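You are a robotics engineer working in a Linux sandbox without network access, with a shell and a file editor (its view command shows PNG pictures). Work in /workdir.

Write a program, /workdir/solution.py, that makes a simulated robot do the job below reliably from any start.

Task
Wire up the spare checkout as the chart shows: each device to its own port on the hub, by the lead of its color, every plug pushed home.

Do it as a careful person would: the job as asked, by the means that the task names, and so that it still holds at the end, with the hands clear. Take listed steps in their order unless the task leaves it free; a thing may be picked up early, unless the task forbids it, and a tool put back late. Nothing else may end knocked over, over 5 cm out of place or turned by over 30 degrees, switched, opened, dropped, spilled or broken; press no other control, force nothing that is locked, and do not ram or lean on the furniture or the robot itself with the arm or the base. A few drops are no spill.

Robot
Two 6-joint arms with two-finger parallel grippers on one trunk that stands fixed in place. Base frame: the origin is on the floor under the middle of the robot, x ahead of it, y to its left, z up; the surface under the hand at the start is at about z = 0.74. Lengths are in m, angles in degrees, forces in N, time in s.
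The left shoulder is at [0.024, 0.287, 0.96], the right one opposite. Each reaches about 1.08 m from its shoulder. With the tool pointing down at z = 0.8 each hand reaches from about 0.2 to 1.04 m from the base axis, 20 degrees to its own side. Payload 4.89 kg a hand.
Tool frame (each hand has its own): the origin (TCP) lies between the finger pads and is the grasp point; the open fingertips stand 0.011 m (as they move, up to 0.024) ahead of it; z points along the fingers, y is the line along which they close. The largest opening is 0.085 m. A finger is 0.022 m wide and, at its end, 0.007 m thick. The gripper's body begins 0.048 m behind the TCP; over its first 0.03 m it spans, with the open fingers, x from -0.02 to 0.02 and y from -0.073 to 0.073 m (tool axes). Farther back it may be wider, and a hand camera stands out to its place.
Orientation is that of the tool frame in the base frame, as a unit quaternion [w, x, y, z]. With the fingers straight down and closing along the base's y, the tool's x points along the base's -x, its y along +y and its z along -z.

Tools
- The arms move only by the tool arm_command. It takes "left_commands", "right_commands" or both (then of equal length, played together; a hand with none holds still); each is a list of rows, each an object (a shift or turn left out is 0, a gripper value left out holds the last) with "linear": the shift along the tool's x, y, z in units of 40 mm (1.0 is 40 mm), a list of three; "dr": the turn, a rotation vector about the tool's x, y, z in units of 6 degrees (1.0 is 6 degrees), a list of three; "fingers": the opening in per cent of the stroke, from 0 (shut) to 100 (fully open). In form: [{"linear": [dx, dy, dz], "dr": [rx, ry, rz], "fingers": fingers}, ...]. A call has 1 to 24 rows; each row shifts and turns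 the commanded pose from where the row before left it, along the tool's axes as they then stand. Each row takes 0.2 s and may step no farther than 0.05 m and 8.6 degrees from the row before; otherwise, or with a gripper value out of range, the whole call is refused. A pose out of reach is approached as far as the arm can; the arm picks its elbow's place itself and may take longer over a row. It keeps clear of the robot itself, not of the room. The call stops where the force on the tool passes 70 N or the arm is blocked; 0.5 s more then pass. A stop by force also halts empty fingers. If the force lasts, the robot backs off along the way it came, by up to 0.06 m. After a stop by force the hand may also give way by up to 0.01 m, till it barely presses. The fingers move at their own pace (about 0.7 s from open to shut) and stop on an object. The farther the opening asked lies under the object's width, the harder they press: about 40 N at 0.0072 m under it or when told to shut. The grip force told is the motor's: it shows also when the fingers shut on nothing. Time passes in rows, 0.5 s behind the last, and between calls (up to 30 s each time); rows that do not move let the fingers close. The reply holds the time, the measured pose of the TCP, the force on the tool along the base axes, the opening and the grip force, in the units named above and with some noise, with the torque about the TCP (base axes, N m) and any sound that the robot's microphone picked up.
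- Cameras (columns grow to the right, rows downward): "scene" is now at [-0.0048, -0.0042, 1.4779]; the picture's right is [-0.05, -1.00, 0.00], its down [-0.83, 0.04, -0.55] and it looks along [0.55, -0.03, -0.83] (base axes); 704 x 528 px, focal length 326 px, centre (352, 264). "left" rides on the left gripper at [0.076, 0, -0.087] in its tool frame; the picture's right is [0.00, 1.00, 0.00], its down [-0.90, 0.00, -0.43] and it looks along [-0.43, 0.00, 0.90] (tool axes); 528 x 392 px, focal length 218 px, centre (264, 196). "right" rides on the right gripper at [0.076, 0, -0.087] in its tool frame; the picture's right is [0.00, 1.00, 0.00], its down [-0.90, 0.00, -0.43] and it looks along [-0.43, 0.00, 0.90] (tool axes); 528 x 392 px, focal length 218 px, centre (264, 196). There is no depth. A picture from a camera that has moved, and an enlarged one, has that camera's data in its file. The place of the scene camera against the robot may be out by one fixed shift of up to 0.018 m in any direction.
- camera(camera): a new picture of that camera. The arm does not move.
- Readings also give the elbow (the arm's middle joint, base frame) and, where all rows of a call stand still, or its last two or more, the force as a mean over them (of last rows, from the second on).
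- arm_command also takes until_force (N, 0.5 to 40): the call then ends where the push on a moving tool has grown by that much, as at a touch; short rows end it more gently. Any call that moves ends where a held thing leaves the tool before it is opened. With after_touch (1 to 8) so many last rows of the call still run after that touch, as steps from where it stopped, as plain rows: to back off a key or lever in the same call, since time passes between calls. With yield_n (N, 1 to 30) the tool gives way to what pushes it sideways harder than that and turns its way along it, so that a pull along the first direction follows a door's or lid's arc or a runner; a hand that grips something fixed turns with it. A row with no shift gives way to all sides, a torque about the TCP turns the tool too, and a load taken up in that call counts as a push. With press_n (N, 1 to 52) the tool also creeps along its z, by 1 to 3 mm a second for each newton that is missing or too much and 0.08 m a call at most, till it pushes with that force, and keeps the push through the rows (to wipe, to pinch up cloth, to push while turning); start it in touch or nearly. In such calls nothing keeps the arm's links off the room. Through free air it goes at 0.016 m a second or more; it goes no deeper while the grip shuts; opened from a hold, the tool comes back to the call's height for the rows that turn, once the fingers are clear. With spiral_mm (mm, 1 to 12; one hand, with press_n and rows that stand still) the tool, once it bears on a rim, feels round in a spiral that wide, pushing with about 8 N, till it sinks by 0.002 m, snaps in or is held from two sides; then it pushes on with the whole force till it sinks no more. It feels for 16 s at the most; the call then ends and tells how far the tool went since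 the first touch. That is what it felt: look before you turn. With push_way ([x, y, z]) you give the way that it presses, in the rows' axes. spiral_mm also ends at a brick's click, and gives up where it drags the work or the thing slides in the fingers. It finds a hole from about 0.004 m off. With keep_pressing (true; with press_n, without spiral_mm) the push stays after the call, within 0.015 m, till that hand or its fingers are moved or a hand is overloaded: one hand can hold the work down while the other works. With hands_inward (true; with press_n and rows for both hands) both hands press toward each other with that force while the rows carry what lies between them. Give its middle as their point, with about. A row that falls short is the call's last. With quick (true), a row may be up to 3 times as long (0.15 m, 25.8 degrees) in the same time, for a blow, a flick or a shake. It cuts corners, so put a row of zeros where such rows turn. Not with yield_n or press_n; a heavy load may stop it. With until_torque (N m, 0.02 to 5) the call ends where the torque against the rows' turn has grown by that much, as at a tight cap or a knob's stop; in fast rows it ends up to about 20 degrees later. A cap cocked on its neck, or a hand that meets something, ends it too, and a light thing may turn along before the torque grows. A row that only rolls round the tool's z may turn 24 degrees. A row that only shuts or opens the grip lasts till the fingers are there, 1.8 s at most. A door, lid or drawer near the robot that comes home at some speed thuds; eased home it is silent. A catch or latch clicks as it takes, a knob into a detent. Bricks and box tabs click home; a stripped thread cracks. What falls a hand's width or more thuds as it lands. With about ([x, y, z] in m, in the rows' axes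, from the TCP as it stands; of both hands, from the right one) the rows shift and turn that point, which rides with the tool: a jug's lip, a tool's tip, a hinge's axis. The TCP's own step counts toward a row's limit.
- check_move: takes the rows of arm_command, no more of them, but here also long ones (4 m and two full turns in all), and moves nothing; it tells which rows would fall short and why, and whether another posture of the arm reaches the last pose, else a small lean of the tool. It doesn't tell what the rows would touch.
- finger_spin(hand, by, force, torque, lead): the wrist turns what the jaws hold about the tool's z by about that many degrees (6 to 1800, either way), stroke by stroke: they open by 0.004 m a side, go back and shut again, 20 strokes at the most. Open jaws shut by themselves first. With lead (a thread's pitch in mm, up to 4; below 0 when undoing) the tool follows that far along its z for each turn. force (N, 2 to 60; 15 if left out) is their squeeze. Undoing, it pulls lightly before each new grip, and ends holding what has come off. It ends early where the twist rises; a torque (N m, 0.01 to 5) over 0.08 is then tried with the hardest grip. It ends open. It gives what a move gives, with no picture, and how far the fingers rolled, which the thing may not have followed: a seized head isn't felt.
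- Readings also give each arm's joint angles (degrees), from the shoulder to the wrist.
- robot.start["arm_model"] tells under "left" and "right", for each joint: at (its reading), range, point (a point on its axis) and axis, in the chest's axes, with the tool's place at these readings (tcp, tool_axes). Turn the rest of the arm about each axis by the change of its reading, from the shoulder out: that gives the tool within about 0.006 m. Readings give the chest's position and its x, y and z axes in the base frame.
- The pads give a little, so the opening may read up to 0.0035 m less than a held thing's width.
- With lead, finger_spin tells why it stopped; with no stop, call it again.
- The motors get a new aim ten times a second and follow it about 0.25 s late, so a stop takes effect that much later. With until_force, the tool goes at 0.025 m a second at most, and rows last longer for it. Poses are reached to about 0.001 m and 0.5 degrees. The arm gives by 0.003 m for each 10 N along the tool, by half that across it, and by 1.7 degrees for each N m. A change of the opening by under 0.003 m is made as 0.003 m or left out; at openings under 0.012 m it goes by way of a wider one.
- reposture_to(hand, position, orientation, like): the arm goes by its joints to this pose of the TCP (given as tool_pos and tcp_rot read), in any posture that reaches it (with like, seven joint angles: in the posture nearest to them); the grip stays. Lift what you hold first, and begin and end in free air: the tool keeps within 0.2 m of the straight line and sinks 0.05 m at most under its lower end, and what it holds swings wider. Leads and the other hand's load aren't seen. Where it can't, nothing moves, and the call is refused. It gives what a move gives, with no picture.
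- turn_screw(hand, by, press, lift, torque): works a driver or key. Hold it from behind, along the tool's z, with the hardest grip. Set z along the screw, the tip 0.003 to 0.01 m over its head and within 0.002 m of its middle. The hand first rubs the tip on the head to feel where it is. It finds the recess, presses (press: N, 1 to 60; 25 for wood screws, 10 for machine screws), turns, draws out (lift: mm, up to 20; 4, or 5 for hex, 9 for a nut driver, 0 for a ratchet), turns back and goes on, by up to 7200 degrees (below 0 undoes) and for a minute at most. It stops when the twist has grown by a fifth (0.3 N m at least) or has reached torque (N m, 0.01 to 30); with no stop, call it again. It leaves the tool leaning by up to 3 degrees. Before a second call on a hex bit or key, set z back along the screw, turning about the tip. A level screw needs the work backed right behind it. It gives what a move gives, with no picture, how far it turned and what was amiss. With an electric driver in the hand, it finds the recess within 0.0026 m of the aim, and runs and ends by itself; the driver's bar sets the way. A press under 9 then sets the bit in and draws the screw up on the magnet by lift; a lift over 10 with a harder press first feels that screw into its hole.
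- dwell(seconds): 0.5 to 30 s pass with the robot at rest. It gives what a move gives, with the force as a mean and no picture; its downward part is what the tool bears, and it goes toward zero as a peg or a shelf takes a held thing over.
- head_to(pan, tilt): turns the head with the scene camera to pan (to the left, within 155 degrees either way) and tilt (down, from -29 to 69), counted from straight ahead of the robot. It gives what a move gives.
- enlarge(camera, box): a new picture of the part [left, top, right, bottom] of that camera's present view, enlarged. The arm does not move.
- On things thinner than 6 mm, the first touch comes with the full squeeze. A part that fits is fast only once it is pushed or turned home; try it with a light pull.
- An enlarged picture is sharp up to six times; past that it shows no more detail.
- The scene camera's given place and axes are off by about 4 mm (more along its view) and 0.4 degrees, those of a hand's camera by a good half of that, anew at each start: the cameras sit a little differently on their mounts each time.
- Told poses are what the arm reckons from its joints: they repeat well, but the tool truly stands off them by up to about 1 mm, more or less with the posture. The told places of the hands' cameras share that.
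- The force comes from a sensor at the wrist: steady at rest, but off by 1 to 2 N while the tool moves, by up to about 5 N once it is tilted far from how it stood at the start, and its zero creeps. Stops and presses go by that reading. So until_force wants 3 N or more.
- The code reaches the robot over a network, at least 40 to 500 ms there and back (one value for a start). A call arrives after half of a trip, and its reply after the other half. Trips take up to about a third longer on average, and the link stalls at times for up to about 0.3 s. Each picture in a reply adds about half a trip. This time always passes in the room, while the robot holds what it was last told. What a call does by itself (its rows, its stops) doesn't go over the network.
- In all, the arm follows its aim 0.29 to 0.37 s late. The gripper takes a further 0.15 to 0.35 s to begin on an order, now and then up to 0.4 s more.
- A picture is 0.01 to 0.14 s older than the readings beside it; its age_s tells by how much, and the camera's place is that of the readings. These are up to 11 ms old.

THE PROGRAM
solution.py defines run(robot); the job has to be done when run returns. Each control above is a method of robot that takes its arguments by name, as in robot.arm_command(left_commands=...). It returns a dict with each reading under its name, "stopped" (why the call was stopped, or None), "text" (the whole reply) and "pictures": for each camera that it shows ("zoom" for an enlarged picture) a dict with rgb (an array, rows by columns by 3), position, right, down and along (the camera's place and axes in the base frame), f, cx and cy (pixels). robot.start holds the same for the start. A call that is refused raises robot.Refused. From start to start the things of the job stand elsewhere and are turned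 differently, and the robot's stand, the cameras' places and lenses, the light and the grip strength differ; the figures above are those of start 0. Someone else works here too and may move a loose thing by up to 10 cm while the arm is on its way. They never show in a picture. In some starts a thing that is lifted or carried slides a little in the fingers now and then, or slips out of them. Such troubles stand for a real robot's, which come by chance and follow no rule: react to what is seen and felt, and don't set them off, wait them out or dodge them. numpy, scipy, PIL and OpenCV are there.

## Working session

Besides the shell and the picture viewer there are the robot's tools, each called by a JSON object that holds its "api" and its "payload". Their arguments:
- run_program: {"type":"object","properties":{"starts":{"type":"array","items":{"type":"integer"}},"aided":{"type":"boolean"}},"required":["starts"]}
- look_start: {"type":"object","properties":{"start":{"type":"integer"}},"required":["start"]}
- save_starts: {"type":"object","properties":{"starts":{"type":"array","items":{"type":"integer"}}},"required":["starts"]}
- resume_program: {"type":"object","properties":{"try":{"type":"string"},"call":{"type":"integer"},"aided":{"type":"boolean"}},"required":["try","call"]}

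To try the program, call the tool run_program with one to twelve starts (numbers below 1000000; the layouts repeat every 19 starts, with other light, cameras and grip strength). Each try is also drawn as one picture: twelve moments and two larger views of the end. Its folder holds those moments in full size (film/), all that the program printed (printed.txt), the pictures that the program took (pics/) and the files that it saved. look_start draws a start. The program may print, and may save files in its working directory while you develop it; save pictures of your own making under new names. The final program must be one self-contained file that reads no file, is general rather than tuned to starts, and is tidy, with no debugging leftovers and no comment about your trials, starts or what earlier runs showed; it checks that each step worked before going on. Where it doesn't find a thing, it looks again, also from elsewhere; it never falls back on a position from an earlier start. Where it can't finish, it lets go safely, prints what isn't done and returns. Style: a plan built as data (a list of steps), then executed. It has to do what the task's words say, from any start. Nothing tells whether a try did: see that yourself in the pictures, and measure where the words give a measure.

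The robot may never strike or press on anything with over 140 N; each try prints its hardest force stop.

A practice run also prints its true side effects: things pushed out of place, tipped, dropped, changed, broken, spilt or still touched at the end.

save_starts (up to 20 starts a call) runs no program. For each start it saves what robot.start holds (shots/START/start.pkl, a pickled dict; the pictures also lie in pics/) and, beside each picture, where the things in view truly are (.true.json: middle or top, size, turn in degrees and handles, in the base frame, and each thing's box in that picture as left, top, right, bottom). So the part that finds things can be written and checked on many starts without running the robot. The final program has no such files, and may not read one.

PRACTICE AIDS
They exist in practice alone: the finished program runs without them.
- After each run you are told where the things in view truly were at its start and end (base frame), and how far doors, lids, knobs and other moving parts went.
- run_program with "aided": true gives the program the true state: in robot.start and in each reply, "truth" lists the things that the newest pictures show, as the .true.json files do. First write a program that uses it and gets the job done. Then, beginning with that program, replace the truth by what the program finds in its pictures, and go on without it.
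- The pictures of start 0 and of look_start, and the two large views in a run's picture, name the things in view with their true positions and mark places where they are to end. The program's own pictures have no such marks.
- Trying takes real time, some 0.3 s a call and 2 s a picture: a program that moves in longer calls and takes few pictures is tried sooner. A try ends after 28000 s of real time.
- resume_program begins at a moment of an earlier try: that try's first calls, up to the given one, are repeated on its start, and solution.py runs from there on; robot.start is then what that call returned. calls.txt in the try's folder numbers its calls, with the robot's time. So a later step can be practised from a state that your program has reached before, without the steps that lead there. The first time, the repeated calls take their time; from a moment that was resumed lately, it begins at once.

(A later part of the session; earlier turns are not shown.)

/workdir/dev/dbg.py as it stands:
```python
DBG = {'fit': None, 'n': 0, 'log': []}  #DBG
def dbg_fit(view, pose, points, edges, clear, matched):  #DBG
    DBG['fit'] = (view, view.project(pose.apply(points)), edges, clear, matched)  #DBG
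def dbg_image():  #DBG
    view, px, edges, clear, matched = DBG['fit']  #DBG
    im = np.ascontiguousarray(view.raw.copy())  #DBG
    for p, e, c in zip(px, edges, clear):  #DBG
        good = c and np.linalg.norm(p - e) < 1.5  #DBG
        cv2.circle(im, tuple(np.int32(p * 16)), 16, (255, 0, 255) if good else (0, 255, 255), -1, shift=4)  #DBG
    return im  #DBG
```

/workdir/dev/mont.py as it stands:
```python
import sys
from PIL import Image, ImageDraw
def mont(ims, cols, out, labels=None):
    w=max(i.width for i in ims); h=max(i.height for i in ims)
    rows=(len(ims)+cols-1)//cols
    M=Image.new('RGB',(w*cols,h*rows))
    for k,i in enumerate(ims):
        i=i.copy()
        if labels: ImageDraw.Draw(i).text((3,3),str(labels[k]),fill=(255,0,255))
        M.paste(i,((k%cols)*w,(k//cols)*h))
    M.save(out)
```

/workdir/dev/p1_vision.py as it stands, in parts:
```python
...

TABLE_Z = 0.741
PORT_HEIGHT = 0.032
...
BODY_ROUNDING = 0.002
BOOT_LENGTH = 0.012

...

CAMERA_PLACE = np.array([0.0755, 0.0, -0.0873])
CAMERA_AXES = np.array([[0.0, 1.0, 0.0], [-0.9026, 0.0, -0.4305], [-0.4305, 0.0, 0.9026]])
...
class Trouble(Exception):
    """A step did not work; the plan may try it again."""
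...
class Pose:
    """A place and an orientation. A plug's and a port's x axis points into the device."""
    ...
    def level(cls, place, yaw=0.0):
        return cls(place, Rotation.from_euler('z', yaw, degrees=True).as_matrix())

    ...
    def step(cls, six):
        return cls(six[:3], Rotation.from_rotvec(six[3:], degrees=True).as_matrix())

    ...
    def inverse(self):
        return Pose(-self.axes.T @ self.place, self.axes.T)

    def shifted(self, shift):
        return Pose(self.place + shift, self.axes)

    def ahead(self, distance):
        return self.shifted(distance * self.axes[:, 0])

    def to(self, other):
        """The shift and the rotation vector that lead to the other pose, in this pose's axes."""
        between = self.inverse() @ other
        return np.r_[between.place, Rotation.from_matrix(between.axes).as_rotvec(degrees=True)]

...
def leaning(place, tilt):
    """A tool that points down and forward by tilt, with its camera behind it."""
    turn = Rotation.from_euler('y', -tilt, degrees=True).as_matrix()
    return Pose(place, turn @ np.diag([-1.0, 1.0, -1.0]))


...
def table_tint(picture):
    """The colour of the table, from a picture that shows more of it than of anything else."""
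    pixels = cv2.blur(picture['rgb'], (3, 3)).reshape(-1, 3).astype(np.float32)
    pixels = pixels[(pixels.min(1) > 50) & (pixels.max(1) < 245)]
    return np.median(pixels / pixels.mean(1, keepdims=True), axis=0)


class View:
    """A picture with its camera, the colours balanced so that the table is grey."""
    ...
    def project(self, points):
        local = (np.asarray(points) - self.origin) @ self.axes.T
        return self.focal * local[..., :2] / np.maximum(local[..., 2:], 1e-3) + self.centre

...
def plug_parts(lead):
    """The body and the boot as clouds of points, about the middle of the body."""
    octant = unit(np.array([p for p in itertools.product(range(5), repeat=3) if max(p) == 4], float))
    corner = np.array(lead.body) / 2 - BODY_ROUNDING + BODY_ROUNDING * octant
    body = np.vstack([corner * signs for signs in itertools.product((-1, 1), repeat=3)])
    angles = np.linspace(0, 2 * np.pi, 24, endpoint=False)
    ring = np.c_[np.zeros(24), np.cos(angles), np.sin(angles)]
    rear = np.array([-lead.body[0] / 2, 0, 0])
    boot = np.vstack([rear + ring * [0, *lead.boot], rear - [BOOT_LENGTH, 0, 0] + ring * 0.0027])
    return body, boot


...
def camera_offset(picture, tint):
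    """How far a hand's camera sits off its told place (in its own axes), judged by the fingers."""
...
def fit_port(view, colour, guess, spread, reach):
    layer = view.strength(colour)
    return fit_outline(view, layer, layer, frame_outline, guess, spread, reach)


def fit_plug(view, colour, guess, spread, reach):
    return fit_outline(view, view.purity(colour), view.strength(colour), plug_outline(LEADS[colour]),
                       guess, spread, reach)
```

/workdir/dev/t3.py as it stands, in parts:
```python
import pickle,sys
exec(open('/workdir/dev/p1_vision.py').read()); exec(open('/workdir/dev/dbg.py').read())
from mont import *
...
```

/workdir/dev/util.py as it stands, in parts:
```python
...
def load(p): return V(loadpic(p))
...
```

View /workdir/dev/a.png

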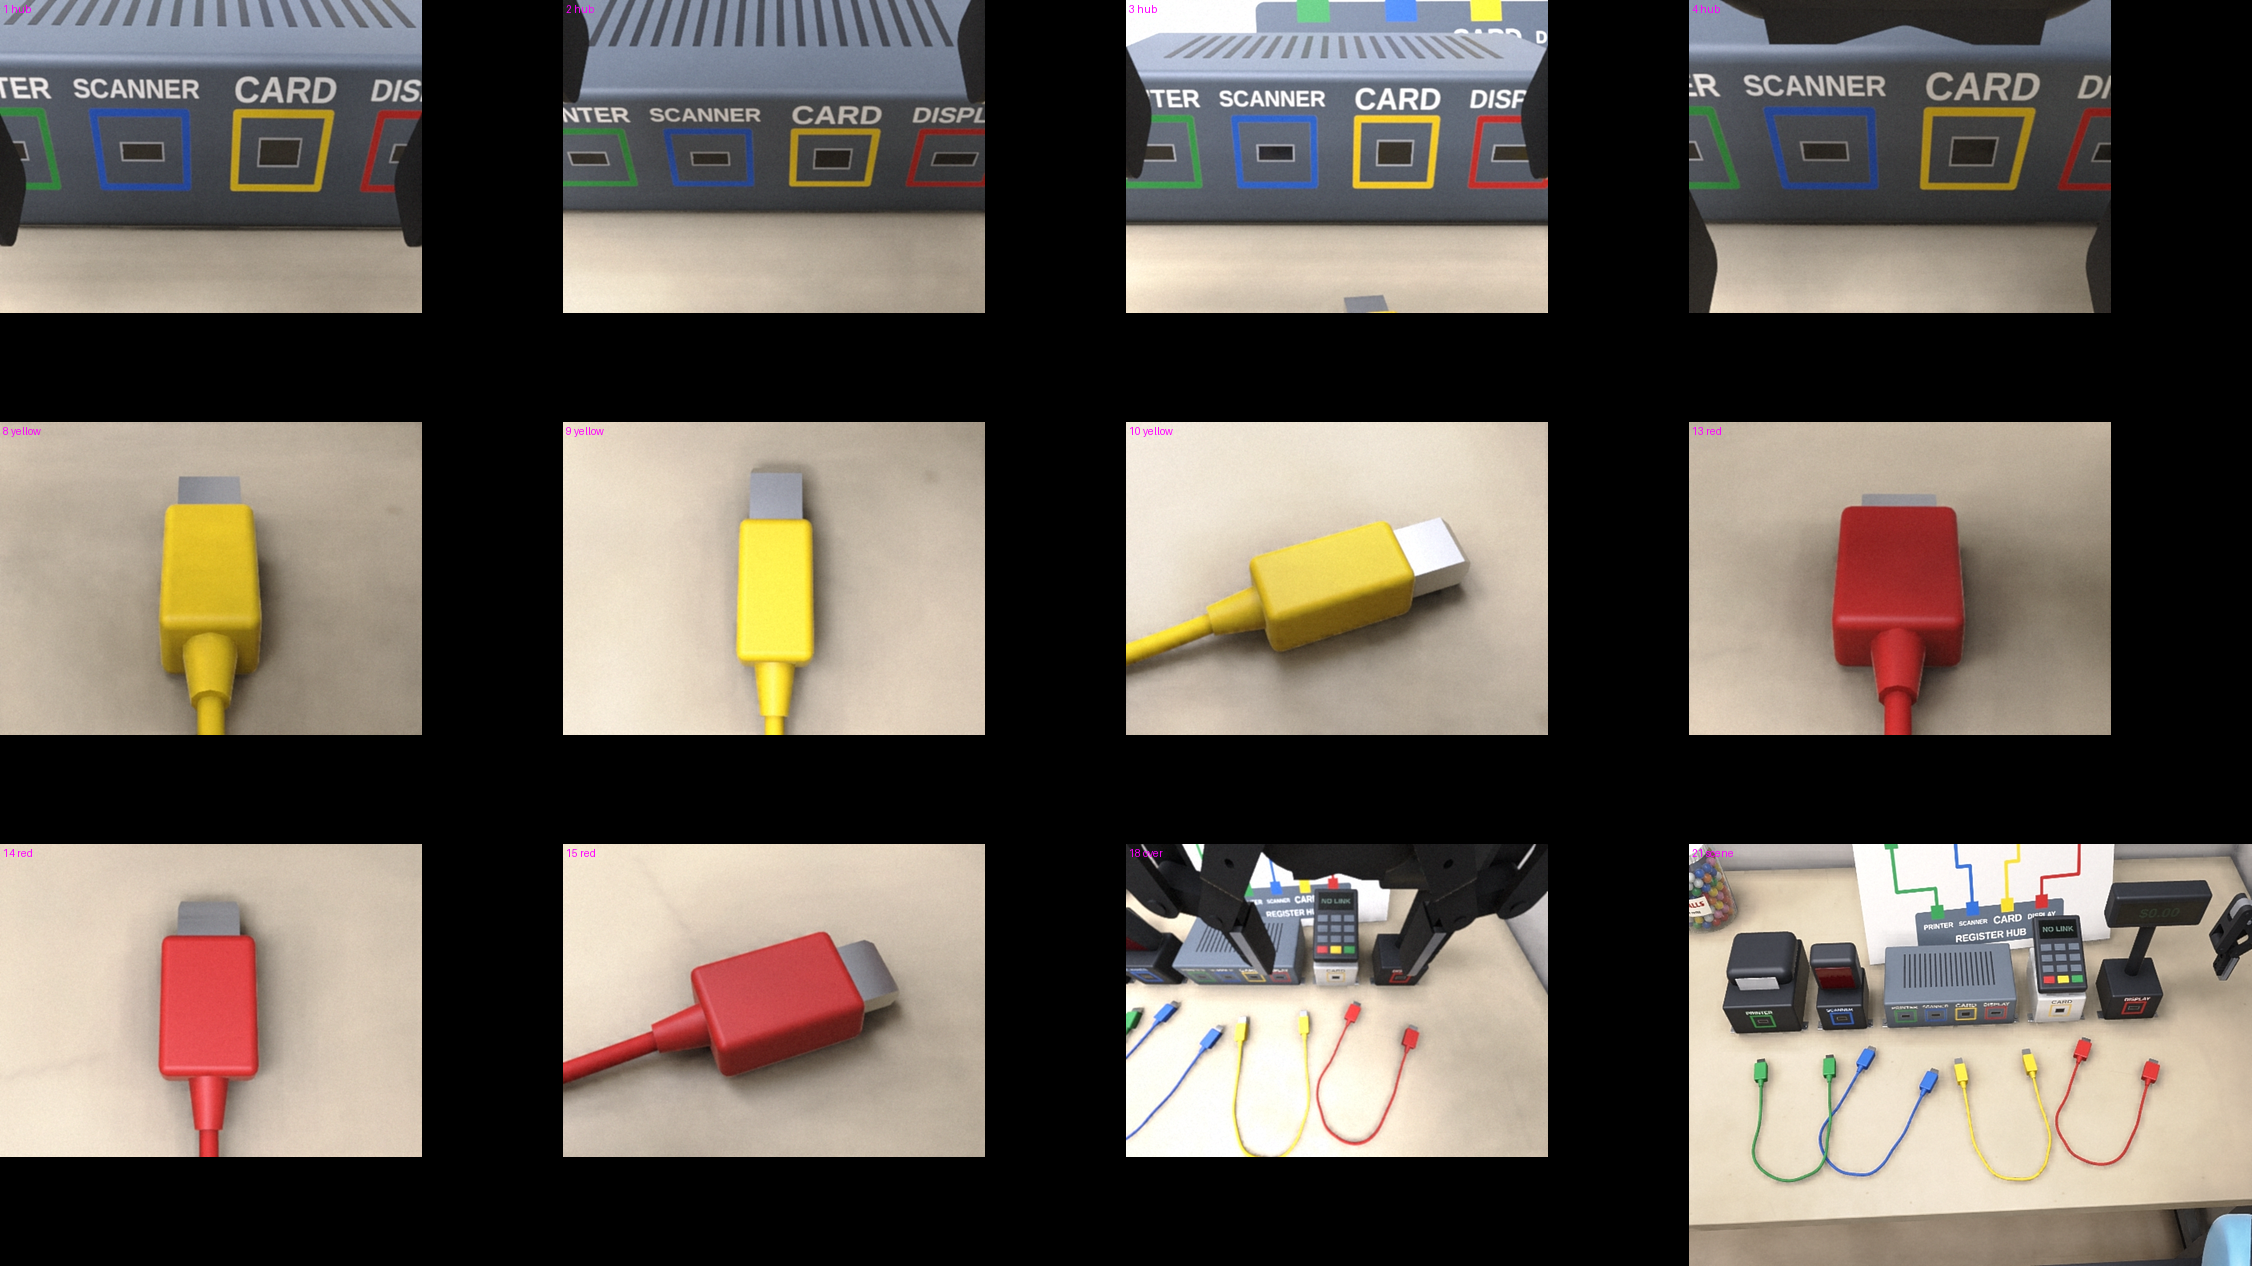

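```bash
cd /workdir; python - <<'E'
import re
s=open('dev/p1_vision.py').read()
old=s[s.index("BOOT_LENGTH = 0.012"):s.index("CAMERA_PLACE =")]
new='''BOOT_LENGTH = 0.011
BOOT_RADII = (0.0044, 0.0027)

# body: the plug's length, width and height; tip: the length of the part that goes into the port;
# hue, saturation, contrast: how the colour shows in a picture whose table is balanced to grey.
Lead = namedtuple('Lead', 'body tip hue saturation contrast')
LEADS = {
    'green': Lead((0.0298, 0.0178, 0.012), 0.008, 140, 0.33, (-0.8, 1, -0.2)),
    'blue': Lead((0.0298, 0.0178, 0.012), 0.008, 222, 0.56, (-0.7, -0.3, 1)),
    'yellow': Lead((0.0298, 0.0158, 0.014), 0.012, 55, 0.40, (0.5, 0.5, -1)),
    'red': Lead((0.0298, 0.0208, 0.012), 0.008, 0, 0.45, (1, -0.5, -0.5)),
}

'''
s=s.replace(old,new)
s=s.replace("boot = np.vstack([rear + ring * [0, *lead.boot], rear - [BOOT_LENGTH, 0, 0] + ring * 0.0027])","boot = np.vstack([rear + ring * BOOT_RADII[0], rear - [BOOT_LENGTH, 0, 0] + ring * BOOT_RADII[1]])")
s=s.replace("TABLE_Z = 0.741","TABLE_Z = 0.7405")
open('dev/p1_vision.py','w').write(s)
E
cat > dev/t4.py <<'E'
import pickle,sys
exec(open('/workdir/dev/p1_vision.py').read()); exec(open('/workdir/dev/dbg.py').read())
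from mont import *
np.set_printoptions(linewidth=200,suppress=True,precision=2)
L4=pickle.load(open('runs/004_start0/log.pkl','rb'))
t=table_tint(L4[0]['pic']); o,m=camera_offset(L4[0]['pic'],t); print(o*1e3,m)
L=pickle.load(open('runs/005_start0/log.pkl','rb'))
def tool(r):
    w,*v=r['left_tcp_rot']; return Pose(r['left_tool_pos'],Rotation.from_quat([*v,w]).as_matrix())
def pr(tag,p,m): print(tag,p.place*1e3,Rotation.from_matrix(p.axes).as_euler('xyz',degrees=True),round(m,2))
ims=[]
v=View(L[0]['pic'],t,o)
port,m=fit_port(v,'green',Pose.level([.549,.267,.772]),[.005,.005,.005,.01,.01,3],.004); pr('port',port,m); ims.append(Image.fromarray(dbg_image()))
for i in (1,2):
    p,m=fit_plug(View(L[i]['pic'],t,o),'green',Pose.level([.4728,.2656,.7465],7),[.005,.005,.003,2,2,10],.004); pr('table',p,m); ims.append(Image.fromarray(dbg_image()))
held=tool(L[3]['r']).inverse()@p
for i in range(3,11):
    g=tool(L[i]['r'])@held
    p,m=fit_plug(View(L[i]['pic'],t,o),'green',g,[.004,.002,.004,1,8,1.5],.003); pr(L[i]['tag'],p,m); print('     ',g.to(p)*[1e3,1e3,1e3,1,1,1]); ims.append(Image.fromarray(dbg_image()))
p,m=fit_plug(View(L[11]['pic'],t,o),'green',port.ahead(-.015),[.004,.002,.002,1,2,2],.003); pr('after',p,m); ims.append(Image.fromarray(dbg_image()))
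mont([i.rotate(180) for i in ims],4,'dev/a.png')
E
python dev/t4.py
```

```text
[-0.82 -1.1  -2.14] 0.9084967320261438
port [548.21 265.28 772.94] [ 0.   -0.   -0.13] 1.0
table [472.9  265.56 746.68] [-0.01 -0.07  7.42] 0.97
table [472.99 265.26 746.64] [ 0.24 -0.09  7.36] 0.96
shut [472.29 264.84 747.18] [0.09 0.45 7.52] 0.67
      [-0.75 -0.33  0.54 -0.14  0.54  0.15]
pre [513.52 265.1  773.66] [ 0.2  -0.04  0.22] 0.69
      [-0.85 -0.24  0.   -0.16  0.23  0.17]
pre2 [522.21 264.67 773.89] [0.16 0.03 0.26] 0.7
      [-0.66 -0.27  0.33 -0.17  0.3   0.1 ]
push [525.36 264.56 773.12] [0.25 0.51 0.25] 0.69
      [-0.69 -0.28  0.21 -0.09  0.21  0.08]
push [527.48 265.19 773.38] [0.34 1.03 0.22] 0.69
      [-0.7  -0.29  0.32 -0.11  0.27  0.03]
push [528.62 265.   773.71] [0.45 1.6  0.24] 0.69
      [-0.94 -0.08  0.57  0.    0.49  0.05]
pushed [532.88 265.42 773.57] [0.54 1.48 0.02] 0.69
      [-0.82  0.05  0.73  0.06  0.47  0.05]
open [533.23 265.19 773.21] [0.35 0.44 0.12] 0.97
      [-0.53 -0.28  0.6  -0.14  0.14  0.17]
after [533.55 265.23 772.56] [0.18 0.98 0.1 ] 1.0
```

View /workdir/dev/a.png

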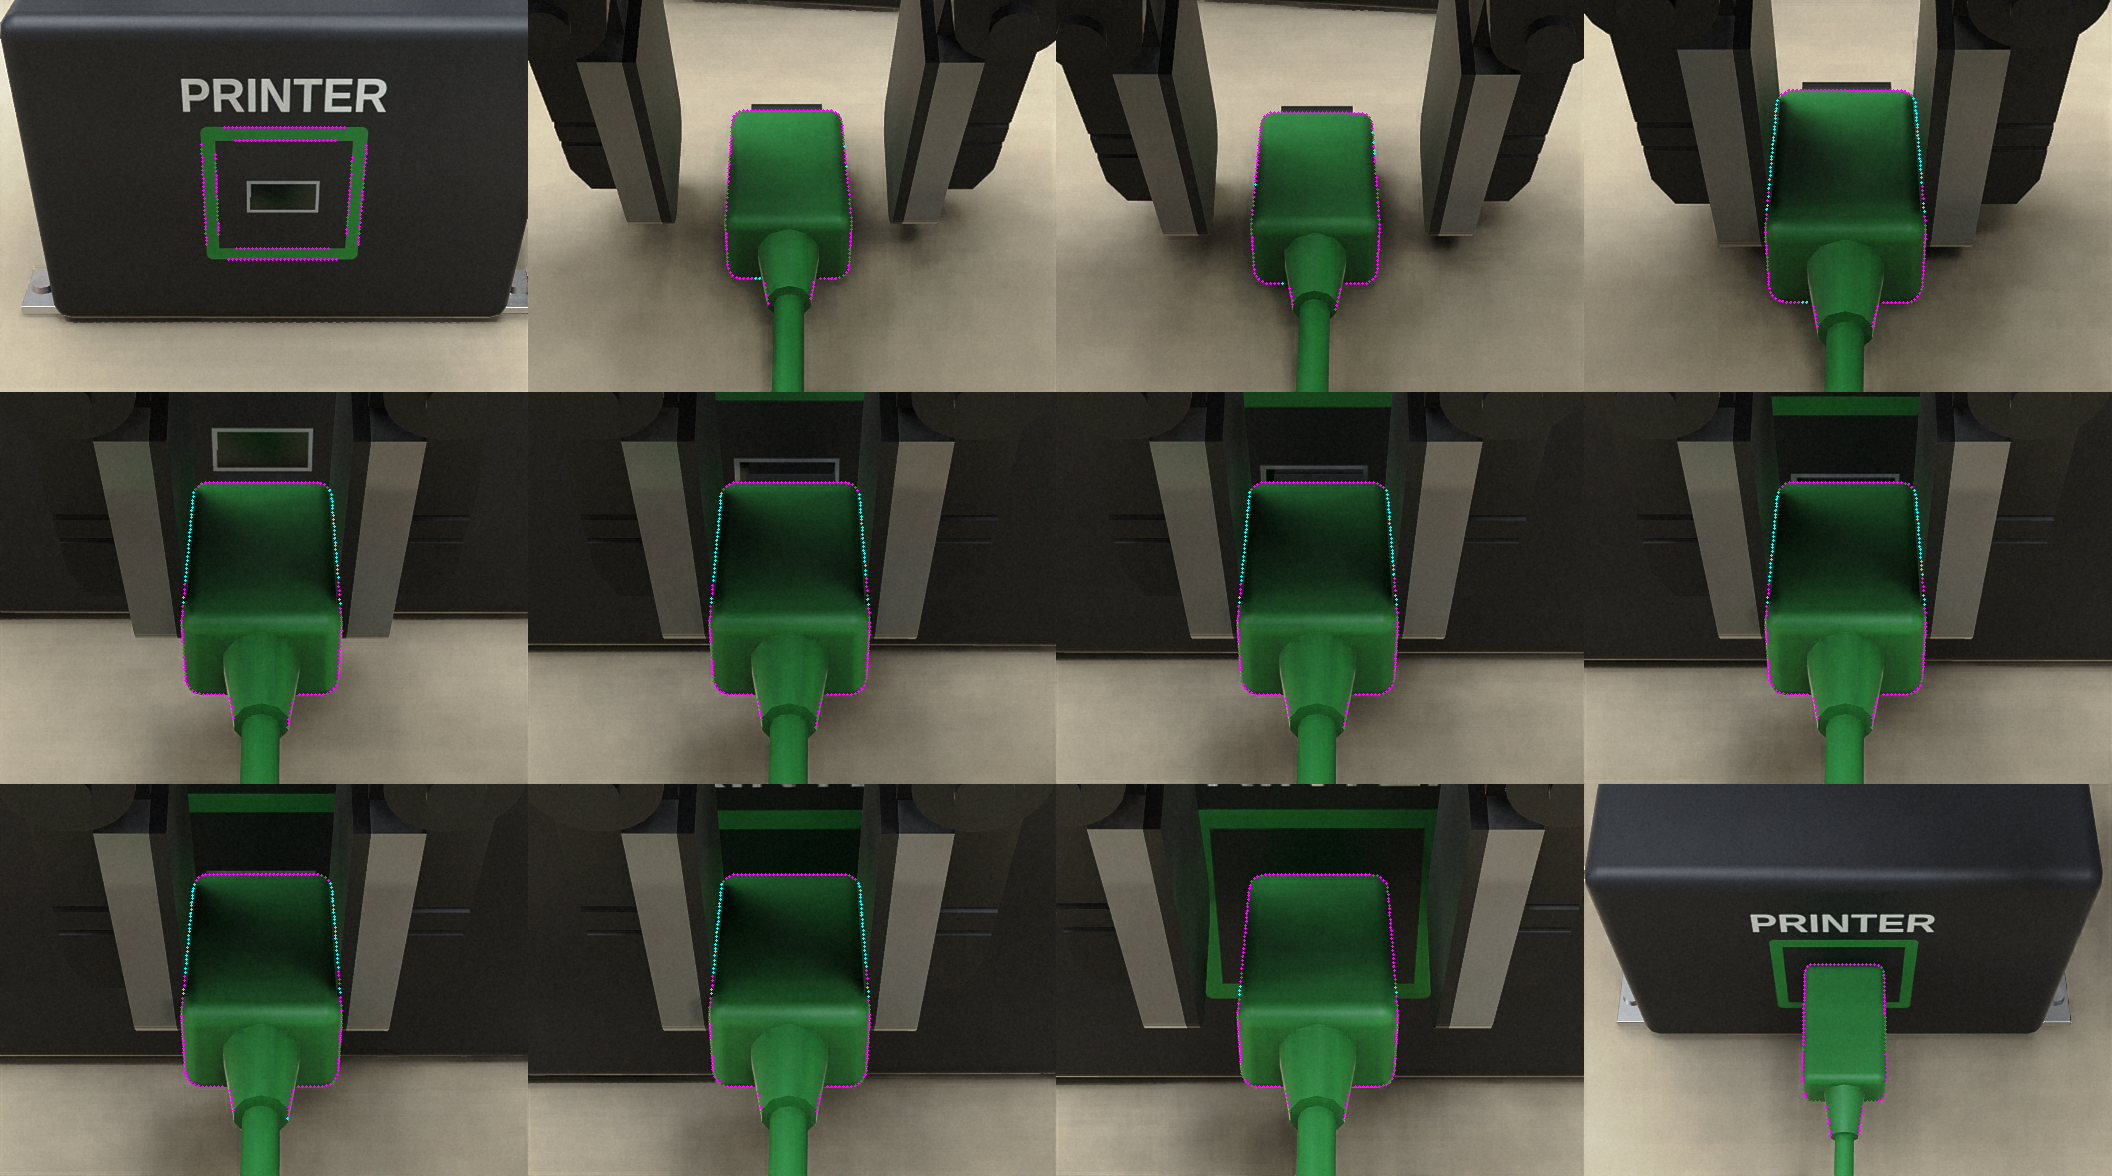

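```bash
cd /workdir; cat > dev/p3_hand.py <<'E'


# ---------------------------------------------------------------- a hand

class Hand:
    """One arm with its gripper and its camera."""

    def __init__(self, robot, side):
        self.robot, self.side = robot, side
        self.tint, self.offset = np.ones(3), np.zeros(3)
        self.note(robot.start)

    def note(self, reply):
        scalar, *vector = reply[f'{self.side}_tcp_rot']
        self.pose = Pose(reply[f'{self.side}_tool_pos'], Rotation.from_quat([*vector, scalar]).as_matrix())
        self.force = np.array(reply[f'{self.side}_ft_force'])
        self.opening = reply[f'{self.side}_opening']
        return reply

    def rows(self, target, count):
        change = self.pose.to(target)
        poses = [Pose.step(change * k / count) for k in range(count + 1)]
        steps = [before.to(after) for before, after in zip(poses, poses[1:])]
        return [{'linear': (step[:3] / 0.04).tolist(), 'dr': (step[3:] / 6).tolist()} for step in steps]

    def send(self, rows, **options):
        for first in range(0, len(rows), 24):
            reply = self.note(self.robot.arm_command(**{f'{self.side}_commands': rows[first:first + 24]}, **options))
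            if reply['stopped']:
                break
        return reply

    def glide(self, target, speed=FREE_SPEED, **options):
        """Go straight by as much as lies between the tool and the target."""
        change = self.pose.to(target)
        seconds = max(np.linalg.norm(change[:3]) / speed, np.linalg.norm(change[3:]) / TURN_SPEED, ROW_SECONDS)
        return self.send(self.rows(target, int(np.ceil(seconds / ROW_SECONDS))), **options)

    def move(self, target, speed=FREE_SPEED):
        """Go straight to the target and check that the tool got there."""
        for _ in range(3):
            stopped = self.glide(target, speed)['stopped']
            if stopped:
                raise Trouble(f'the {self.side} hand was {stopped}')
            miss = self.pose.to(target)
            if np.linalg.norm(miss[:3]) < 0.002 and np.linalg.norm(miss[3:]) < 1.5:
                return
        raise Trouble(f'the {self.side} hand does not reach {target.place.round(3)}')

    def picture(self, box):
        return self.robot.enlarge(camera=self.side, box=[int(edge) for edge in box])['pictures']['zoom']
E
cat > dev/collect.py <<'E'
import pickle
FREE_SPEED, TURN_SPEED, ROW_SECONDS = 0.2, 35, 0.2
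for f in ('p1_vision','p3_hand','dbg'): exec(open(f'/workdir/dev/{f}.py').read())
def run(robot):
    LOG=[]
    hands=[Hand(robot,s) for s in ('left','right')]
    park=lambda sg: leaning([0.42,sg*.36,1.06],0)
    for h,sg in zip(hands,(1,-1)):
        h.move(h.pose.shifted([0,0,max(0,1.07-h.pose.place[2])])); h.move(park(sg))
    r=robot.camera(camera='scene'); LOG.append(dict(tag='full',side='scene',pic=r['pictures']['scene']))
    print(list(r))
    v=View(r['pictures']['scene'],np.ones(3))
    for tag,c,k in (('wide',[.48,-.05,.77],2.0),('zl',[.5,.15,.77],3.3),('zr',[.5,-.23,.77],3.3)):
        px=v.project(c); half=v.size/k/2
        r=robot.enlarge(camera='scene',box=[int(x) for x in np.r_[px-half,px+half]]); LOG.append(dict(tag=tag,side='scene',pic=r['pictures']['zoom']))
    for h,sg in zip(hands,(1,-1)):
        h.move(leaning([.46,.1 if sg>0 else -.24,.96],0)); robot.dwell(seconds=.5)
        LOG.append(dict(tag='over',side=h.side,pic=h.picture([0,0,528,392])))
        h.move(leaning([.38,.1 if sg>0 else -.22,.825],0)); robot.dwell(seconds=.5)
        LOG.append(dict(tag='fingers',side=h.side,pic=h.picture([114,150,414,373])))
        h.move(leaning([.40,.1 if sg>0 else -.24,.96],0))
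        h.move(park(sg))
    pickle.dump(LOG,open('log.pkl','wb'))
E
cp dev/collect.py solution.py
```

```text
(no output)
```

{"api": "run_program", "payload": {"starts": [1,2,4,5,6,7,8,10,13,14]}}

```text
start 1: the program ran to its end; ended at 31 s after 25 calls; force stops 0; side effects: none; picture: runs/007_start1/film.png
truly, at the start (base frame, m): green lead middle [0.319, 0.15, 0.742]; green plug middle [0.406, 0.065, 0.746], turned -108.0 degrees; green plug middle [0.436, 0.169, 0.747], turned -110.0 degrees; blue lead middle [0.445, 0.191, 0.743]; blue plug middle [0.525, 0.102, 0.746], turned -112.0 degrees; blue plug middle [0.564, 0.199, 0.746], turned -112.0 degrees; yellow lead middle [0.371, -0.088, 0.743]; yellow plug middle [0.489, -0.059, 0.747], turned -102.0 degrees; yellow plug middle [0.467, -0.161, 0.747], turned -102.0 degrees; red lead middle [0.434, -0.376, 0.743]; red plug middle [0.509, -0.283, 0.746], turned -65.0 degrees; red plug middle [0.553, -0.377, 0.746], turned -65.0 degrees; globe middle [0.598, 0.505, 0.788], turned 90.0 degrees; wiring chart middle [0.848, -0.121, 0.873], turned -97.0 degrees; machine lid middle [0.448, 0.48, 0.755], turned 90.0 degrees
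truly, at the end (base frame, m): green lead middle [0.319, 0.15, 0.742]; green plug middle [0.406, 0.065, 0.746], turned -108.0 degrees; green plug middle [0.436, 0.169, 0.747], turned -110.0 degrees; blue lead middle [0.445, 0.191, 0.743]; blue plug middle [0.525, 0.102, 0.746], turned -112.0 degrees; blue plug middle [0.564, 0.199, 0.746], turned -112.0 degrees; yellow lead middle [0.371, -0.088, 0.743]; yellow plug middle [0.489, -0.059, 0.747], turned -102.0 degrees; yellow plug middle [0.467, -0.161, 0.747], turned -102.0 degrees; red lead middle [0.434, -0.376, 0.743]; red plug middle [0.509, -0.283, 0.746], turned -65.0 degrees; red plug middle [0.553, -0.377, 0.746], turned -65.0 degrees; machine lid middle [0.448, 0.48, 0.755], turned 90.0 degrees; globe middle [0.598, 0.505, 0.788], turned 90.0 degrees; sealing ring middle [0.393, 0.615, 0.746], turned 90.0 degrees; lock knob middle [0.513, 0.61, 0.75], turned 90.0 degrees
['stopped', 'text', 'taken', 'pictures']

start 2: the program ran to its end; ended at 36 s after 24 calls; force stops 0; side effects: none; picture: runs/007_start2/film.png
truly, at the start (base frame, m): green lead middle [0.426, 0.19, 0.743]; green plug middle [0.501, 0.097, 0.746], turned -115.0 degrees; green plug middle [0.545, 0.192, 0.746], turned -115.0 degrees; blue lead middle [0.484, 0.037, 0.743]; blue plug middle [0.581, -0.019, 0.746], turned -100.0 degrees; blue plug middle [0.6, 0.083, 0.746], turned -100.0 degrees; yellow lead middle [0.443, -0.167, 0.743]; yellow plug middle [0.562, -0.146, 0.747], turned -106.0 degrees; yellow plug middle [0.534, -0.246, 0.747], turned -106.0 degrees; red lead middle [0.43, -0.456, 0.743]; red plug middle [0.496, -0.357, 0.746], turned -60.0 degrees; red plug middle [0.549, -0.447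, 0.746], turned -60.0 degrees; machine lid middle [0.498, 0.38, 0.755], turned 90.0 degrees; globe middle [0.648, 0.405, 0.788], turned 90.0 degrees; wiring chart middle [0.91, -0.044, 0.873], turned -90.0 degrees
truly, at the end (base frame, m): green lead middle [0.426, 0.19, 0.743]; green plug middle [0.501, 0.097, 0.746], turned -115.0 degrees; green plug middle [0.545, 0.192, 0.746], turned -115.0 degrees; blue lead middle [0.484, 0.037, 0.743]; blue plug middle [0.581, -0.019, 0.746], turned -100.0 degrees; blue plug middle [0.6, 0.083, 0.746], turned -100.0 degrees; yellow lead middle [0.443, -0.167, 0.743]; yellow plug middle [0.562, -0.146, 0.747], turned -106.0 degrees; yellow plug middle [0.534, -0.246, 0.747], turned -106.0 degrees; red lead middle [0.43, -0.456, 0.743]; red plug middle [0.496, -0.357, 0.746], turned -60.0 degrees; red plug middle [0.549, -0.447, 0.746], turned -60.0 degrees; machine lid middle [0.498, 0.38, 0.755], turned 90.0 degrees; sealing ring middle [0.443, 0.515, 0.746], turned 90.0 degrees; globe middle [0.648, 0.405, 0.788], turned 90.0 degrees; lock knob middle [0.563, 0.51, 0.75], turned 90.0 degrees
['stopped', 'text', 'taken', 'pictures']

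start 4: the program ran to its end; ended at 32 s after 24 calls; force stops 0; side effects: none; picture: runs/007_start4/film.png
truly, at the start (base frame, m): green lead middle [0.282, -0.038, 0.743]; green plug middle [0.405, -0.046, 0.746], turned -70.0 degrees; green plug middle [0.356, 0.051, 0.746], turned -69.0 degrees; blue lead middle [0.379, -0.083, 0.743]; blue plug middle [0.498, -0.087, 0.746], turned -66.0 degrees; blue plug middle [0.456, 0.008, 0.746], turned -67.0 degrees; yellow lead middle [0.37, -0.216, 0.743]; yellow plug middle [0.464, -0.139, 0.747], turned -76.0 degrees; yellow plug middle [0.488, -0.241, 0.747], turned -77.0 degrees; red lead middle [0.316, -0.317, 0.744]; red plug middle [0.394, -0.226, 0.746], turned -67.0 degrees; red plug middle [0.435, -0.322, 0.746], turned -66.0 degrees; wiring chart middle [0.802, -0.178, 0.873], turned -88.0 degrees; globe middle [0.548, 0.405, 0.788], turned 90.0 degrees; gumball refill jar middle [0.828, 0.31, 0.815], turned -102.0 degrees; machine lid middle [0.398, 0.38, 0.755], turned 90.0 degrees
truly, at the end (base frame, m): green lead middle [0.282, -0.038, 0.743]; green plug middle [0.405, -0.046, 0.746], turned -70.0 degrees; green plug middle [0.356, 0.051, 0.746], turned -69.0 degrees; blue lead middle [0.379, -0.083, 0.743]; blue plug middle [0.498, -0.087, 0.746], turned -66.0 degrees; blue plug middle [0.456, 0.008, 0.746], turned -67.0 degrees; yellow lead middle [0.37, -0.216, 0.743]; yellow plug middle [0.464, -0.139, 0.747], turned -76.0 degrees; yellow plug middle [0.488, -0.241, 0.747], turned -77.0 degrees; red lead middle [0.316, -0.317, 0.744]; red plug middle [0.394, -0.226, 0.746], turned -67.0 degrees; red plug middle [0.435, -0.322, 0.746], turned -66.0 degrees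; globe middle [0.548, 0.405, 0.788], turned 90.0 degrees; machine lid middle [0.398, 0.38, 0.755], turned 90.0 degrees; lock knob middle [0.463, 0.51, 0.75], turned 90.0 degrees; sealing ring middle [0.343, 0.515, 0.746], turned 90.0 degrees
['stopped', 'text', 'taken', 'pictures']

start 5: the program ran to its end; ended at 27 s after 25 calls; force stops 0; side effects: none; picture: runs/007_start5/film.png
truly, at the start (base frame, m): green lead middle [0.366, 0.143, 0.743]; green plug middle [0.455, 0.064, 0.746], turned -105.0 degrees; green plug middle [0.483, 0.164, 0.746], turned -105.0 degrees; blue lead middle [0.309, -0.014, 0.743]; blue plug middle [0.379, -0.111, 0.746], turned -118.0 degrees; blue plug middle [0.428, -0.019, 0.746], turned -118.0 degrees; yellow lead middle [0.386, -0.055, 0.748]; yellow plug middle [0.503, -0.043, 0.747], turned -110.0 degrees; yellow plug middle [0.467, -0.141, 0.747], turned -110.0 degrees; red lead middle [0.365, -0.243, 0.743]; red plug middle [0.478, -0.206, 0.746], turned -98.0 degrees; red plug middle [0.464, -0.309, 0.746], turned -98.0 degrees; wiring chart middle [0.807, 0.059, 0.873], turned -96.0 degrees; globe middle [0.548, 0.505, 0.788], turned 90.0 degrees; gumball refill jar middle [0.828, 0.41, 0.815], turned -102.0 degrees; machine lid middle [0.398, 0.48, 0.755], turned 90.0 degrees
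truly, at the end (base frame, m): green lead middle [0.366, 0.143, 0.743]; green plug middle [0.455, 0.064, 0.746], turned -105.0 degrees; green plug middle [0.483, 0.164, 0.746], turned -105.0 degrees; blue lead middle [0.309, -0.014, 0.743]; blue plug middle [0.379, -0.111, 0.746], turned -118.0 degrees; blue plug middle [0.428, -0.019, 0.746], turned -118.0 degrees; yellow lead middle [0.386, -0.055, 0.748]; yellow plug middle [0.503, -0.043, 0.747], turned -110.0 degrees; yellow plug middle [0.467, -0.141, 0.747], turned -110.0 degrees; red lead middle [0.365, -0.243, 0.743]; red plug middle [0.478, -0.206, 0.746], turned -98.0 degrees; red plug middle [0.464, -0.309, 0.746], turned -98.0 degrees; machine lid middle [0.398, 0.48, 0.755], turned 90.0 degrees; globe middle [0.548, 0.505, 0.788], turned 90.0 degrees; lock knob middle [0.463, 0.61, 0.75], turned 90.0 degrees; sealing ring middle [0.343, 0.615, 0.746], turned 90.0 degrees
['stopped', 'text', 'taken', 'pictures']

start 6: the program ran to its end; ended at 29 s after 24 calls; force stops 0; side effects: none; picture: runs/007_start6/film.png
truly, at the start (base frame, m): green lead middle [0.298, 0.225, 0.743]; green plug middle [0.41, 0.185, 0.746], turned -84.0 degrees; green plug middle [0.399, 0.289, 0.746], turned -84.0 degrees; blue lead middle [0.371, 0.09, 0.743]; blue plug middle [0.472, 0.026, 0.746], turned -96.0 degrees; blue plug middle [0.483, 0.13, 0.746], turned -96.0 degrees; yellow lead middle [0.321, -0.043, 0.743]; yellow plug middle [0.397, 0.051, 0.747], turned -64.0 degrees; yellow plug middle [0.442, -0.043, 0.747], turned -64.0 degrees; red lead middle [0.267, -0.15, 0.742]; red plug middle [0.381, -0.117, 0.746], turned -100.0 degrees; red plug middle [0.364, -0.22,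 0.746], turned -100.0 degrees; globe middle [0.548, 0.505, 0.788], turned 90.0 degrees; gumball refill jar middle [0.828, 0.41, 0.815], turned -102.0 degrees; wiring chart middle [0.826, 0.059, 0.873], turned -89.0 degrees; machine lid middle [0.398, 0.48, 0.755], turned 90.0 degrees
truly, at the end (base frame, m): green lead middle [0.298, 0.225, 0.743]; green plug middle [0.41, 0.185, 0.746], turned -84.0 degrees; green plug middle [0.399, 0.289, 0.746], turned -84.0 degrees; blue lead middle [0.371, 0.09, 0.743]; blue plug middle [0.472, 0.026, 0.746], turned -96.0 degrees; blue plug middle [0.483, 0.13, 0.746], turned -96.0 degrees; yellow lead middle [0.321, -0.043, 0.743]; yellow plug middle [0.397, 0.051, 0.747], turned -64.0 degrees; yellow plug middle [0.442, -0.043, 0.747], turned -64.0 degrees; red lead middle [0.267, -0.15, 0.742]; red plug middle [0.381, -0.117, 0.746], turned -100.0 degrees; red plug middle [0.364, -0.22, 0.746], turned -100.0 degrees; machine lid middle [0.398, 0.48, 0.755], turned 90.0 degrees; globe middle [0.548, 0.505, 0.788], turned 90.0 degrees; lock knob middle [0.463, 0.61, 0.75], turned 90.0 degrees; sealing ring middle [0.343, 0.615, 0.746], turned 90.0 degrees
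['stopped', 'text', 'taken', 'pictures']

start 7: the program ran to its end; ended at 27 s after 24 calls; force stops 0; side effects: none; picture: runs/007_start7/film.png
truly, at the start (base frame, m): green lead middle [0.4, 0.181, 0.743]; green plug middle [0.519, 0.183, 0.746], turned -63.0 degrees; green plug middle [0.472, 0.276, 0.746], turned -63.0 degrees; blue lead middle [0.422, 0.037, 0.743]; blue plug middle [0.518, -0.034, 0.746], turned -101.0 degrees; blue plug middle [0.537, 0.068, 0.746], turned -101.0 degrees; yellow lead middle [0.398, -0.177, 0.743]; yellow plug middle [0.501, -0.114, 0.747], turned -84.0 degrees; yellow plug middle [0.511, -0.218, 0.747], turned -84.0 degrees; red lead middle [0.327, -0.3, 0.742]; red plug middle [0.431, -0.242, 0.746], turned -87.0 degrees; red plug middle [0.437, -0.346, 0.746], turned -87.0 degrees; wiring chart middle [0.85, -0.079, 0.873], turned -94.0 degrees; globe middle [0.598, 0.455, 0.788], turned 90.0 degrees; machine lid middle [0.448, 0.43, 0.755], turned 90.0 degrees
truly, at the end (base frame, m): green lead middle [0.4, 0.181, 0.743]; green plug middle [0.519, 0.183, 0.746], turned -63.0 degrees; green plug middle [0.472, 0.276, 0.746], turned -63.0 degrees; blue lead middle [0.422, 0.037, 0.743]; blue plug middle [0.518, -0.034, 0.746], turned -101.0 degrees; blue plug middle [0.537, 0.068, 0.746], turned -101.0 degrees; yellow lead middle [0.398, -0.177, 0.743]; yellow plug middle [0.501, -0.114, 0.747], turned -84.0 degrees; yellow plug middle [0.511, -0.218, 0.747], turned -84.0 degrees; red lead middle [0.327, -0.3, 0.742]; red plug middle [0.431, -0.242, 0.746], turned -87.0 degrees; red plug middle [0.437, -0.346, 0.746], turned -87.0 degrees; machine lid middle [0.448, 0.43, 0.755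], turned 90.0 degrees; globe middle [0.598, 0.455, 0.788], turned 90.0 degrees; sealing ring middle [0.393, 0.565, 0.746], turned 90.0 degrees; lock knob middle [0.513, 0.56, 0.75], turned 90.0 degrees
['stopped', 'text', 'taken', 'pictures']

start 8: the program ran to its end; ended at 29 s after 24 calls; force stops 0; side effects: none; picture: runs/007_start8/film.png
truly, at the start (base frame, m): green lead middle [0.388, 0.205, 0.743]; green plug middle [0.482, 0.131, 0.746], turned -102.0 degrees; green plug middle [0.504, 0.232, 0.746], turned -102.0 degrees; blue lead middle [0.39, 0.058, 0.744]; blue plug middle [0.475, -0.024, 0.746], turned -107.0 degrees; blue plug middle [0.508, 0.075, 0.746], turned -108.0 degrees; yellow lead middle [0.379, -0.031, 0.743]; yellow plug middle [0.483, 0.023, 0.747], turned -94.0 degrees; yellow plug middle [0.493, -0.084, 0.747], turned -90.0 degrees; red lead middle [0.347, -0.316, 0.743]; red plug middle [0.463, -0.288, 0.746], turned -102.0 degrees; red plug middle [0.441, -0.39, 0.746], turned -102.0 degrees; wiring chart middle [0.84, -0.123, 0.873], turned -94.0 degrees
truly, at the end (base frame, m): green lead middle [0.388, 0.205, 0.743]; green plug middle [0.482, 0.131, 0.746], turned -102.0 degrees; green plug middle [0.504, 0.232, 0.746], turned -102.0 degrees; blue lead middle [0.39, 0.058, 0.744]; blue plug middle [0.475, -0.024, 0.746], turned -107.0 degrees; blue plug middle [0.508, 0.075, 0.746], turned -108.0 degrees; yellow lead middle [0.379, -0.031, 0.743]; yellow plug middle [0.483, 0.023, 0.747], turned -94.0 degrees; yellow plug middle [0.493, -0.084, 0.747], turned -90.0 degrees; red lead middle [0.347, -0.316, 0.743]; red plug middle [0.463, -0.288, 0.746], turned -102.0 degrees; red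 plug middle [0.441, -0.39, 0.746], turned -102.0 degrees; machine lid middle [0.448, 0.43, 0.755], turned 90.0 degrees; globe middle [0.598, 0.455, 0.788], turned 90.0 degrees; sealing ring middle [0.393, 0.565, 0.746], turned 90.0 degrees; lock knob middle [0.513, 0.56, 0.75], turned 90.0 degrees
['stopped', 'text', 'taken', 'pictures']

start 10: the program ran to its end; ended at 32 s after 24 calls; force stops 0; side effects: none; picture: runs/007_start10/film.png
truly, at the start (base frame, m): green lead middle [0.346, 0.083, 0.74]; green plug middle [0.465, 0.076, 0.746], turned -68.0 degrees; green plug middle [0.425, 0.172, 0.746], turned -67.0 degrees; blue lead middle [0.495, 0.045, 0.743]; blue plug middle [0.605, -0.001, 0.746], turned -87.0 degrees; blue plug middle [0.599, 0.103, 0.746], turned -87.0 degrees; yellow lead middle [0.412, -0.062, 0.743]; yellow plug middle [0.53, -0.037, 0.747], turned -103.0 degrees; yellow plug middle [0.506, -0.138, 0.747], turned -103.0 degrees; red lead middle [0.478, -0.268, 0.743]; red plug middle [0.574, -0.197, 0.746], turned -79.0 degrees; red plug middle [0.594, -0.299, 0.746], turned -79.0 degrees
truly, at the end (base frame, m): green lead middle [0.346, 0.083, 0.74]; green plug middle [0.465, 0.076, 0.746], turned -68.0 degrees; green plug middle [0.425, 0.172, 0.746], turned -67.0 degrees; blue lead middle [0.495, 0.045, 0.743]; blue plug middle [0.605, -0.001, 0.746], turned -87.0 degrees; blue plug middle [0.599, 0.103, 0.746], turned -87.0 degrees; yellow lead middle [0.412, -0.062, 0.743]; yellow plug middle [0.53, -0.037, 0.747], turned -103.0 degrees; yellow plug middle [0.506, -0.138, 0.747], turned -103.0 degrees; red lead middle [0.478, -0.268, 0.743]; red plug middle [0.574, -0.197, 0.746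], turned -79.0 degrees; red plug middle [0.594, -0.299, 0.746], turned -79.0 degrees; machine lid middle [0.498, 0.48, 0.755], turned 90.0 degrees; globe middle [0.648, 0.505, 0.788], turned 90.0 degrees; sealing ring middle [0.443, 0.615, 0.746], turned 90.0 degrees; lock knob middle [0.563, 0.61, 0.75], turned 90.0 degrees
['stopped', 'text', 'taken', 'pictures']

start 13: the program ran to its end; ended at 25 s after 24 calls; force stops 0; side effects: none; picture: runs/007_start13/film.png
truly, at the start (base frame, m): green lead middle [0.361, 0.269, 0.743]; green plug middle [0.462, 0.205, 0.746], turned -97.0 degrees; green plug middle [0.474, 0.308, 0.746], turned -97.0 degrees; blue lead middle [0.388, 0.052, 0.743]; blue plug middle [0.499, 0.008, 0.746], turned -85.0 degrees; blue plug middle [0.491, 0.112, 0.746], turned -86.0 degrees; yellow lead middle [0.385, -0.018, 0.744]; yellow plug middle [0.486, 0.049, 0.747], turned -81.0 degrees; yellow plug middle [0.5, -0.054, 0.747], turned -84.0 degrees; red lead middle [0.346, -0.225, 0.743]; red plug middle [0.464, -0.21, 0.746], turned -108.0 degrees; red plug middle [0.431, -0.308, 0.746], turned -108.0 degrees; wiring chart middle [0.802, 0.037, 0.873], turned -91.0 degrees; gumball refill jar middle [0.828, 0.41, 0.815], turned -102.0 degrees; globe middle [0.548, 0.505, 0.788], turned 90.0 degrees
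truly, at the end (base frame, m): green lead middle [0.361, 0.269, 0.743]; green plug middle [0.462, 0.205, 0.746], turned -97.0 degrees; green plug middle [0.474, 0.308, 0.746], turned -97.0 degrees; blue lead middle [0.388, 0.052, 0.743]; blue plug middle [0.499, 0.008, 0.746], turned -85.0 degrees; blue plug middle [0.491, 0.112, 0.746], turned -86.0 degrees; yellow lead middle [0.385, -0.018, 0.744]; yellow plug middle [0.486, 0.049, 0.747], turned -81.0 degrees; yellow plug middle [0.5, -0.054, 0.747], turned -84.0 degrees; red lead middle [0.346, -0.225, 0.743]; red plug middle [0.464, -0.21, 0.746], turned -108.0 degrees; red plug middle [0.431, -0.308, 0.746], turned -108.0 degrees; machine lid middle [0.398, 0.48, 0.755], turned 90.0 degrees; globe middle [0.548, 0.505, 0.788], turned 90.0 degrees; lock knob middle [0.463, 0.61, 0.75], turned 90.0 degrees; sealing ring middle [0.343, 0.615, 0.746], turned 90.0 degrees
['stopped', 'text', 'taken', 'pictures']

start 14: the program ran to its end; ended at 25 s after 24 calls; force stops 0; side effects: none; picture: runs/007_start14/film.png
truly, at the start (base frame, m): green lead middle [0.426, 0.161, 0.743]; green plug middle [0.501, 0.072, 0.746], turned -108.0 degrees; green plug middle [0.548, 0.172, 0.746], turned -112.0 degrees; blue lead middle [0.369, 0.07, 0.744]; blue plug middle [0.481, 0.025, 0.746], turned -86.0 degrees; blue plug middle [0.47, 0.133, 0.746], turned -86.0 degrees; yellow lead middle [0.405, -0.112, 0.743]; yellow plug middle [0.497, -0.033, 0.747], turned -75.0 degrees; yellow plug middle [0.524, -0.134, 0.747], turned -75.0 degrees; red lead middle [0.36, -0.235, 0.743]; red plug middle [0.474, -0.201, 0.746], turned -99.0 degrees; red plug middle [0.457, -0.304, 0.746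], turned -99.0 degrees; gumball refill jar middle [0.878, 0.41, 0.815], turned -102.0 degrees; globe middle [0.598, 0.505, 0.788], turned 90.0 degrees; wiring chart middle [0.881, 0.08, 0.873], turned -89.0 degrees; center rod middle [0.633, 0.625, 0.799], turned 90.0 degrees
truly, at the end (base frame, m): green lead middle [0.426, 0.161, 0.743]; green plug middle [0.501, 0.072, 0.746], turned -108.0 degrees; green plug middle [0.548, 0.172, 0.746], turned -112.0 degrees; blue lead middle [0.369, 0.07, 0.744]; blue plug middle [0.481, 0.025, 0.746], turned -86.0 degrees; blue plug middle [0.47, 0.133, 0.746], turned -86.0 degrees; yellow lead middle [0.405, -0.112, 0.743]; yellow plug middle [0.497, -0.033, 0.747], turned -75.0 degrees; yellow plug middle [0.524, -0.134, 0.747], turned -75.0 degrees; red lead middle [0.36, -0.235, 0.743]; red plug middle [0.474, -0.201, 0.746], turned -99.0 degrees; red plug middle [0.457, -0.304, 0.746], turned -99.0 degrees; machine lid middle [0.448, 0.48, 0.755], turned 90.0 degrees; globe middle [0.598, 0.505, 0.788], turned 90.0 degrees; sealing ring middle [0.393, 0.615, 0.746], turned 90.0 degrees; lock knob middle [0.513, 0.61, 0.75], turned 90.0 degrees
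['stopped', 'text', 'taken', 'pictures']
```

```bash
cd /workdir; python - <<'E'
import sys,pickle; sys.path.insert(0,'dev')
from mont import *
S=[1,2,4,5,6,7,8,10,13,14]
ims=[Image.fromarray(pickle.load(open(f'runs/007_start{s}/log.pkl','rb'))[1]['pic']['rgb']).crop((0,90,704,470)) for s in S]
mont(ims,3,'dev/a.png',S)
E
```

```text
(no output)
```

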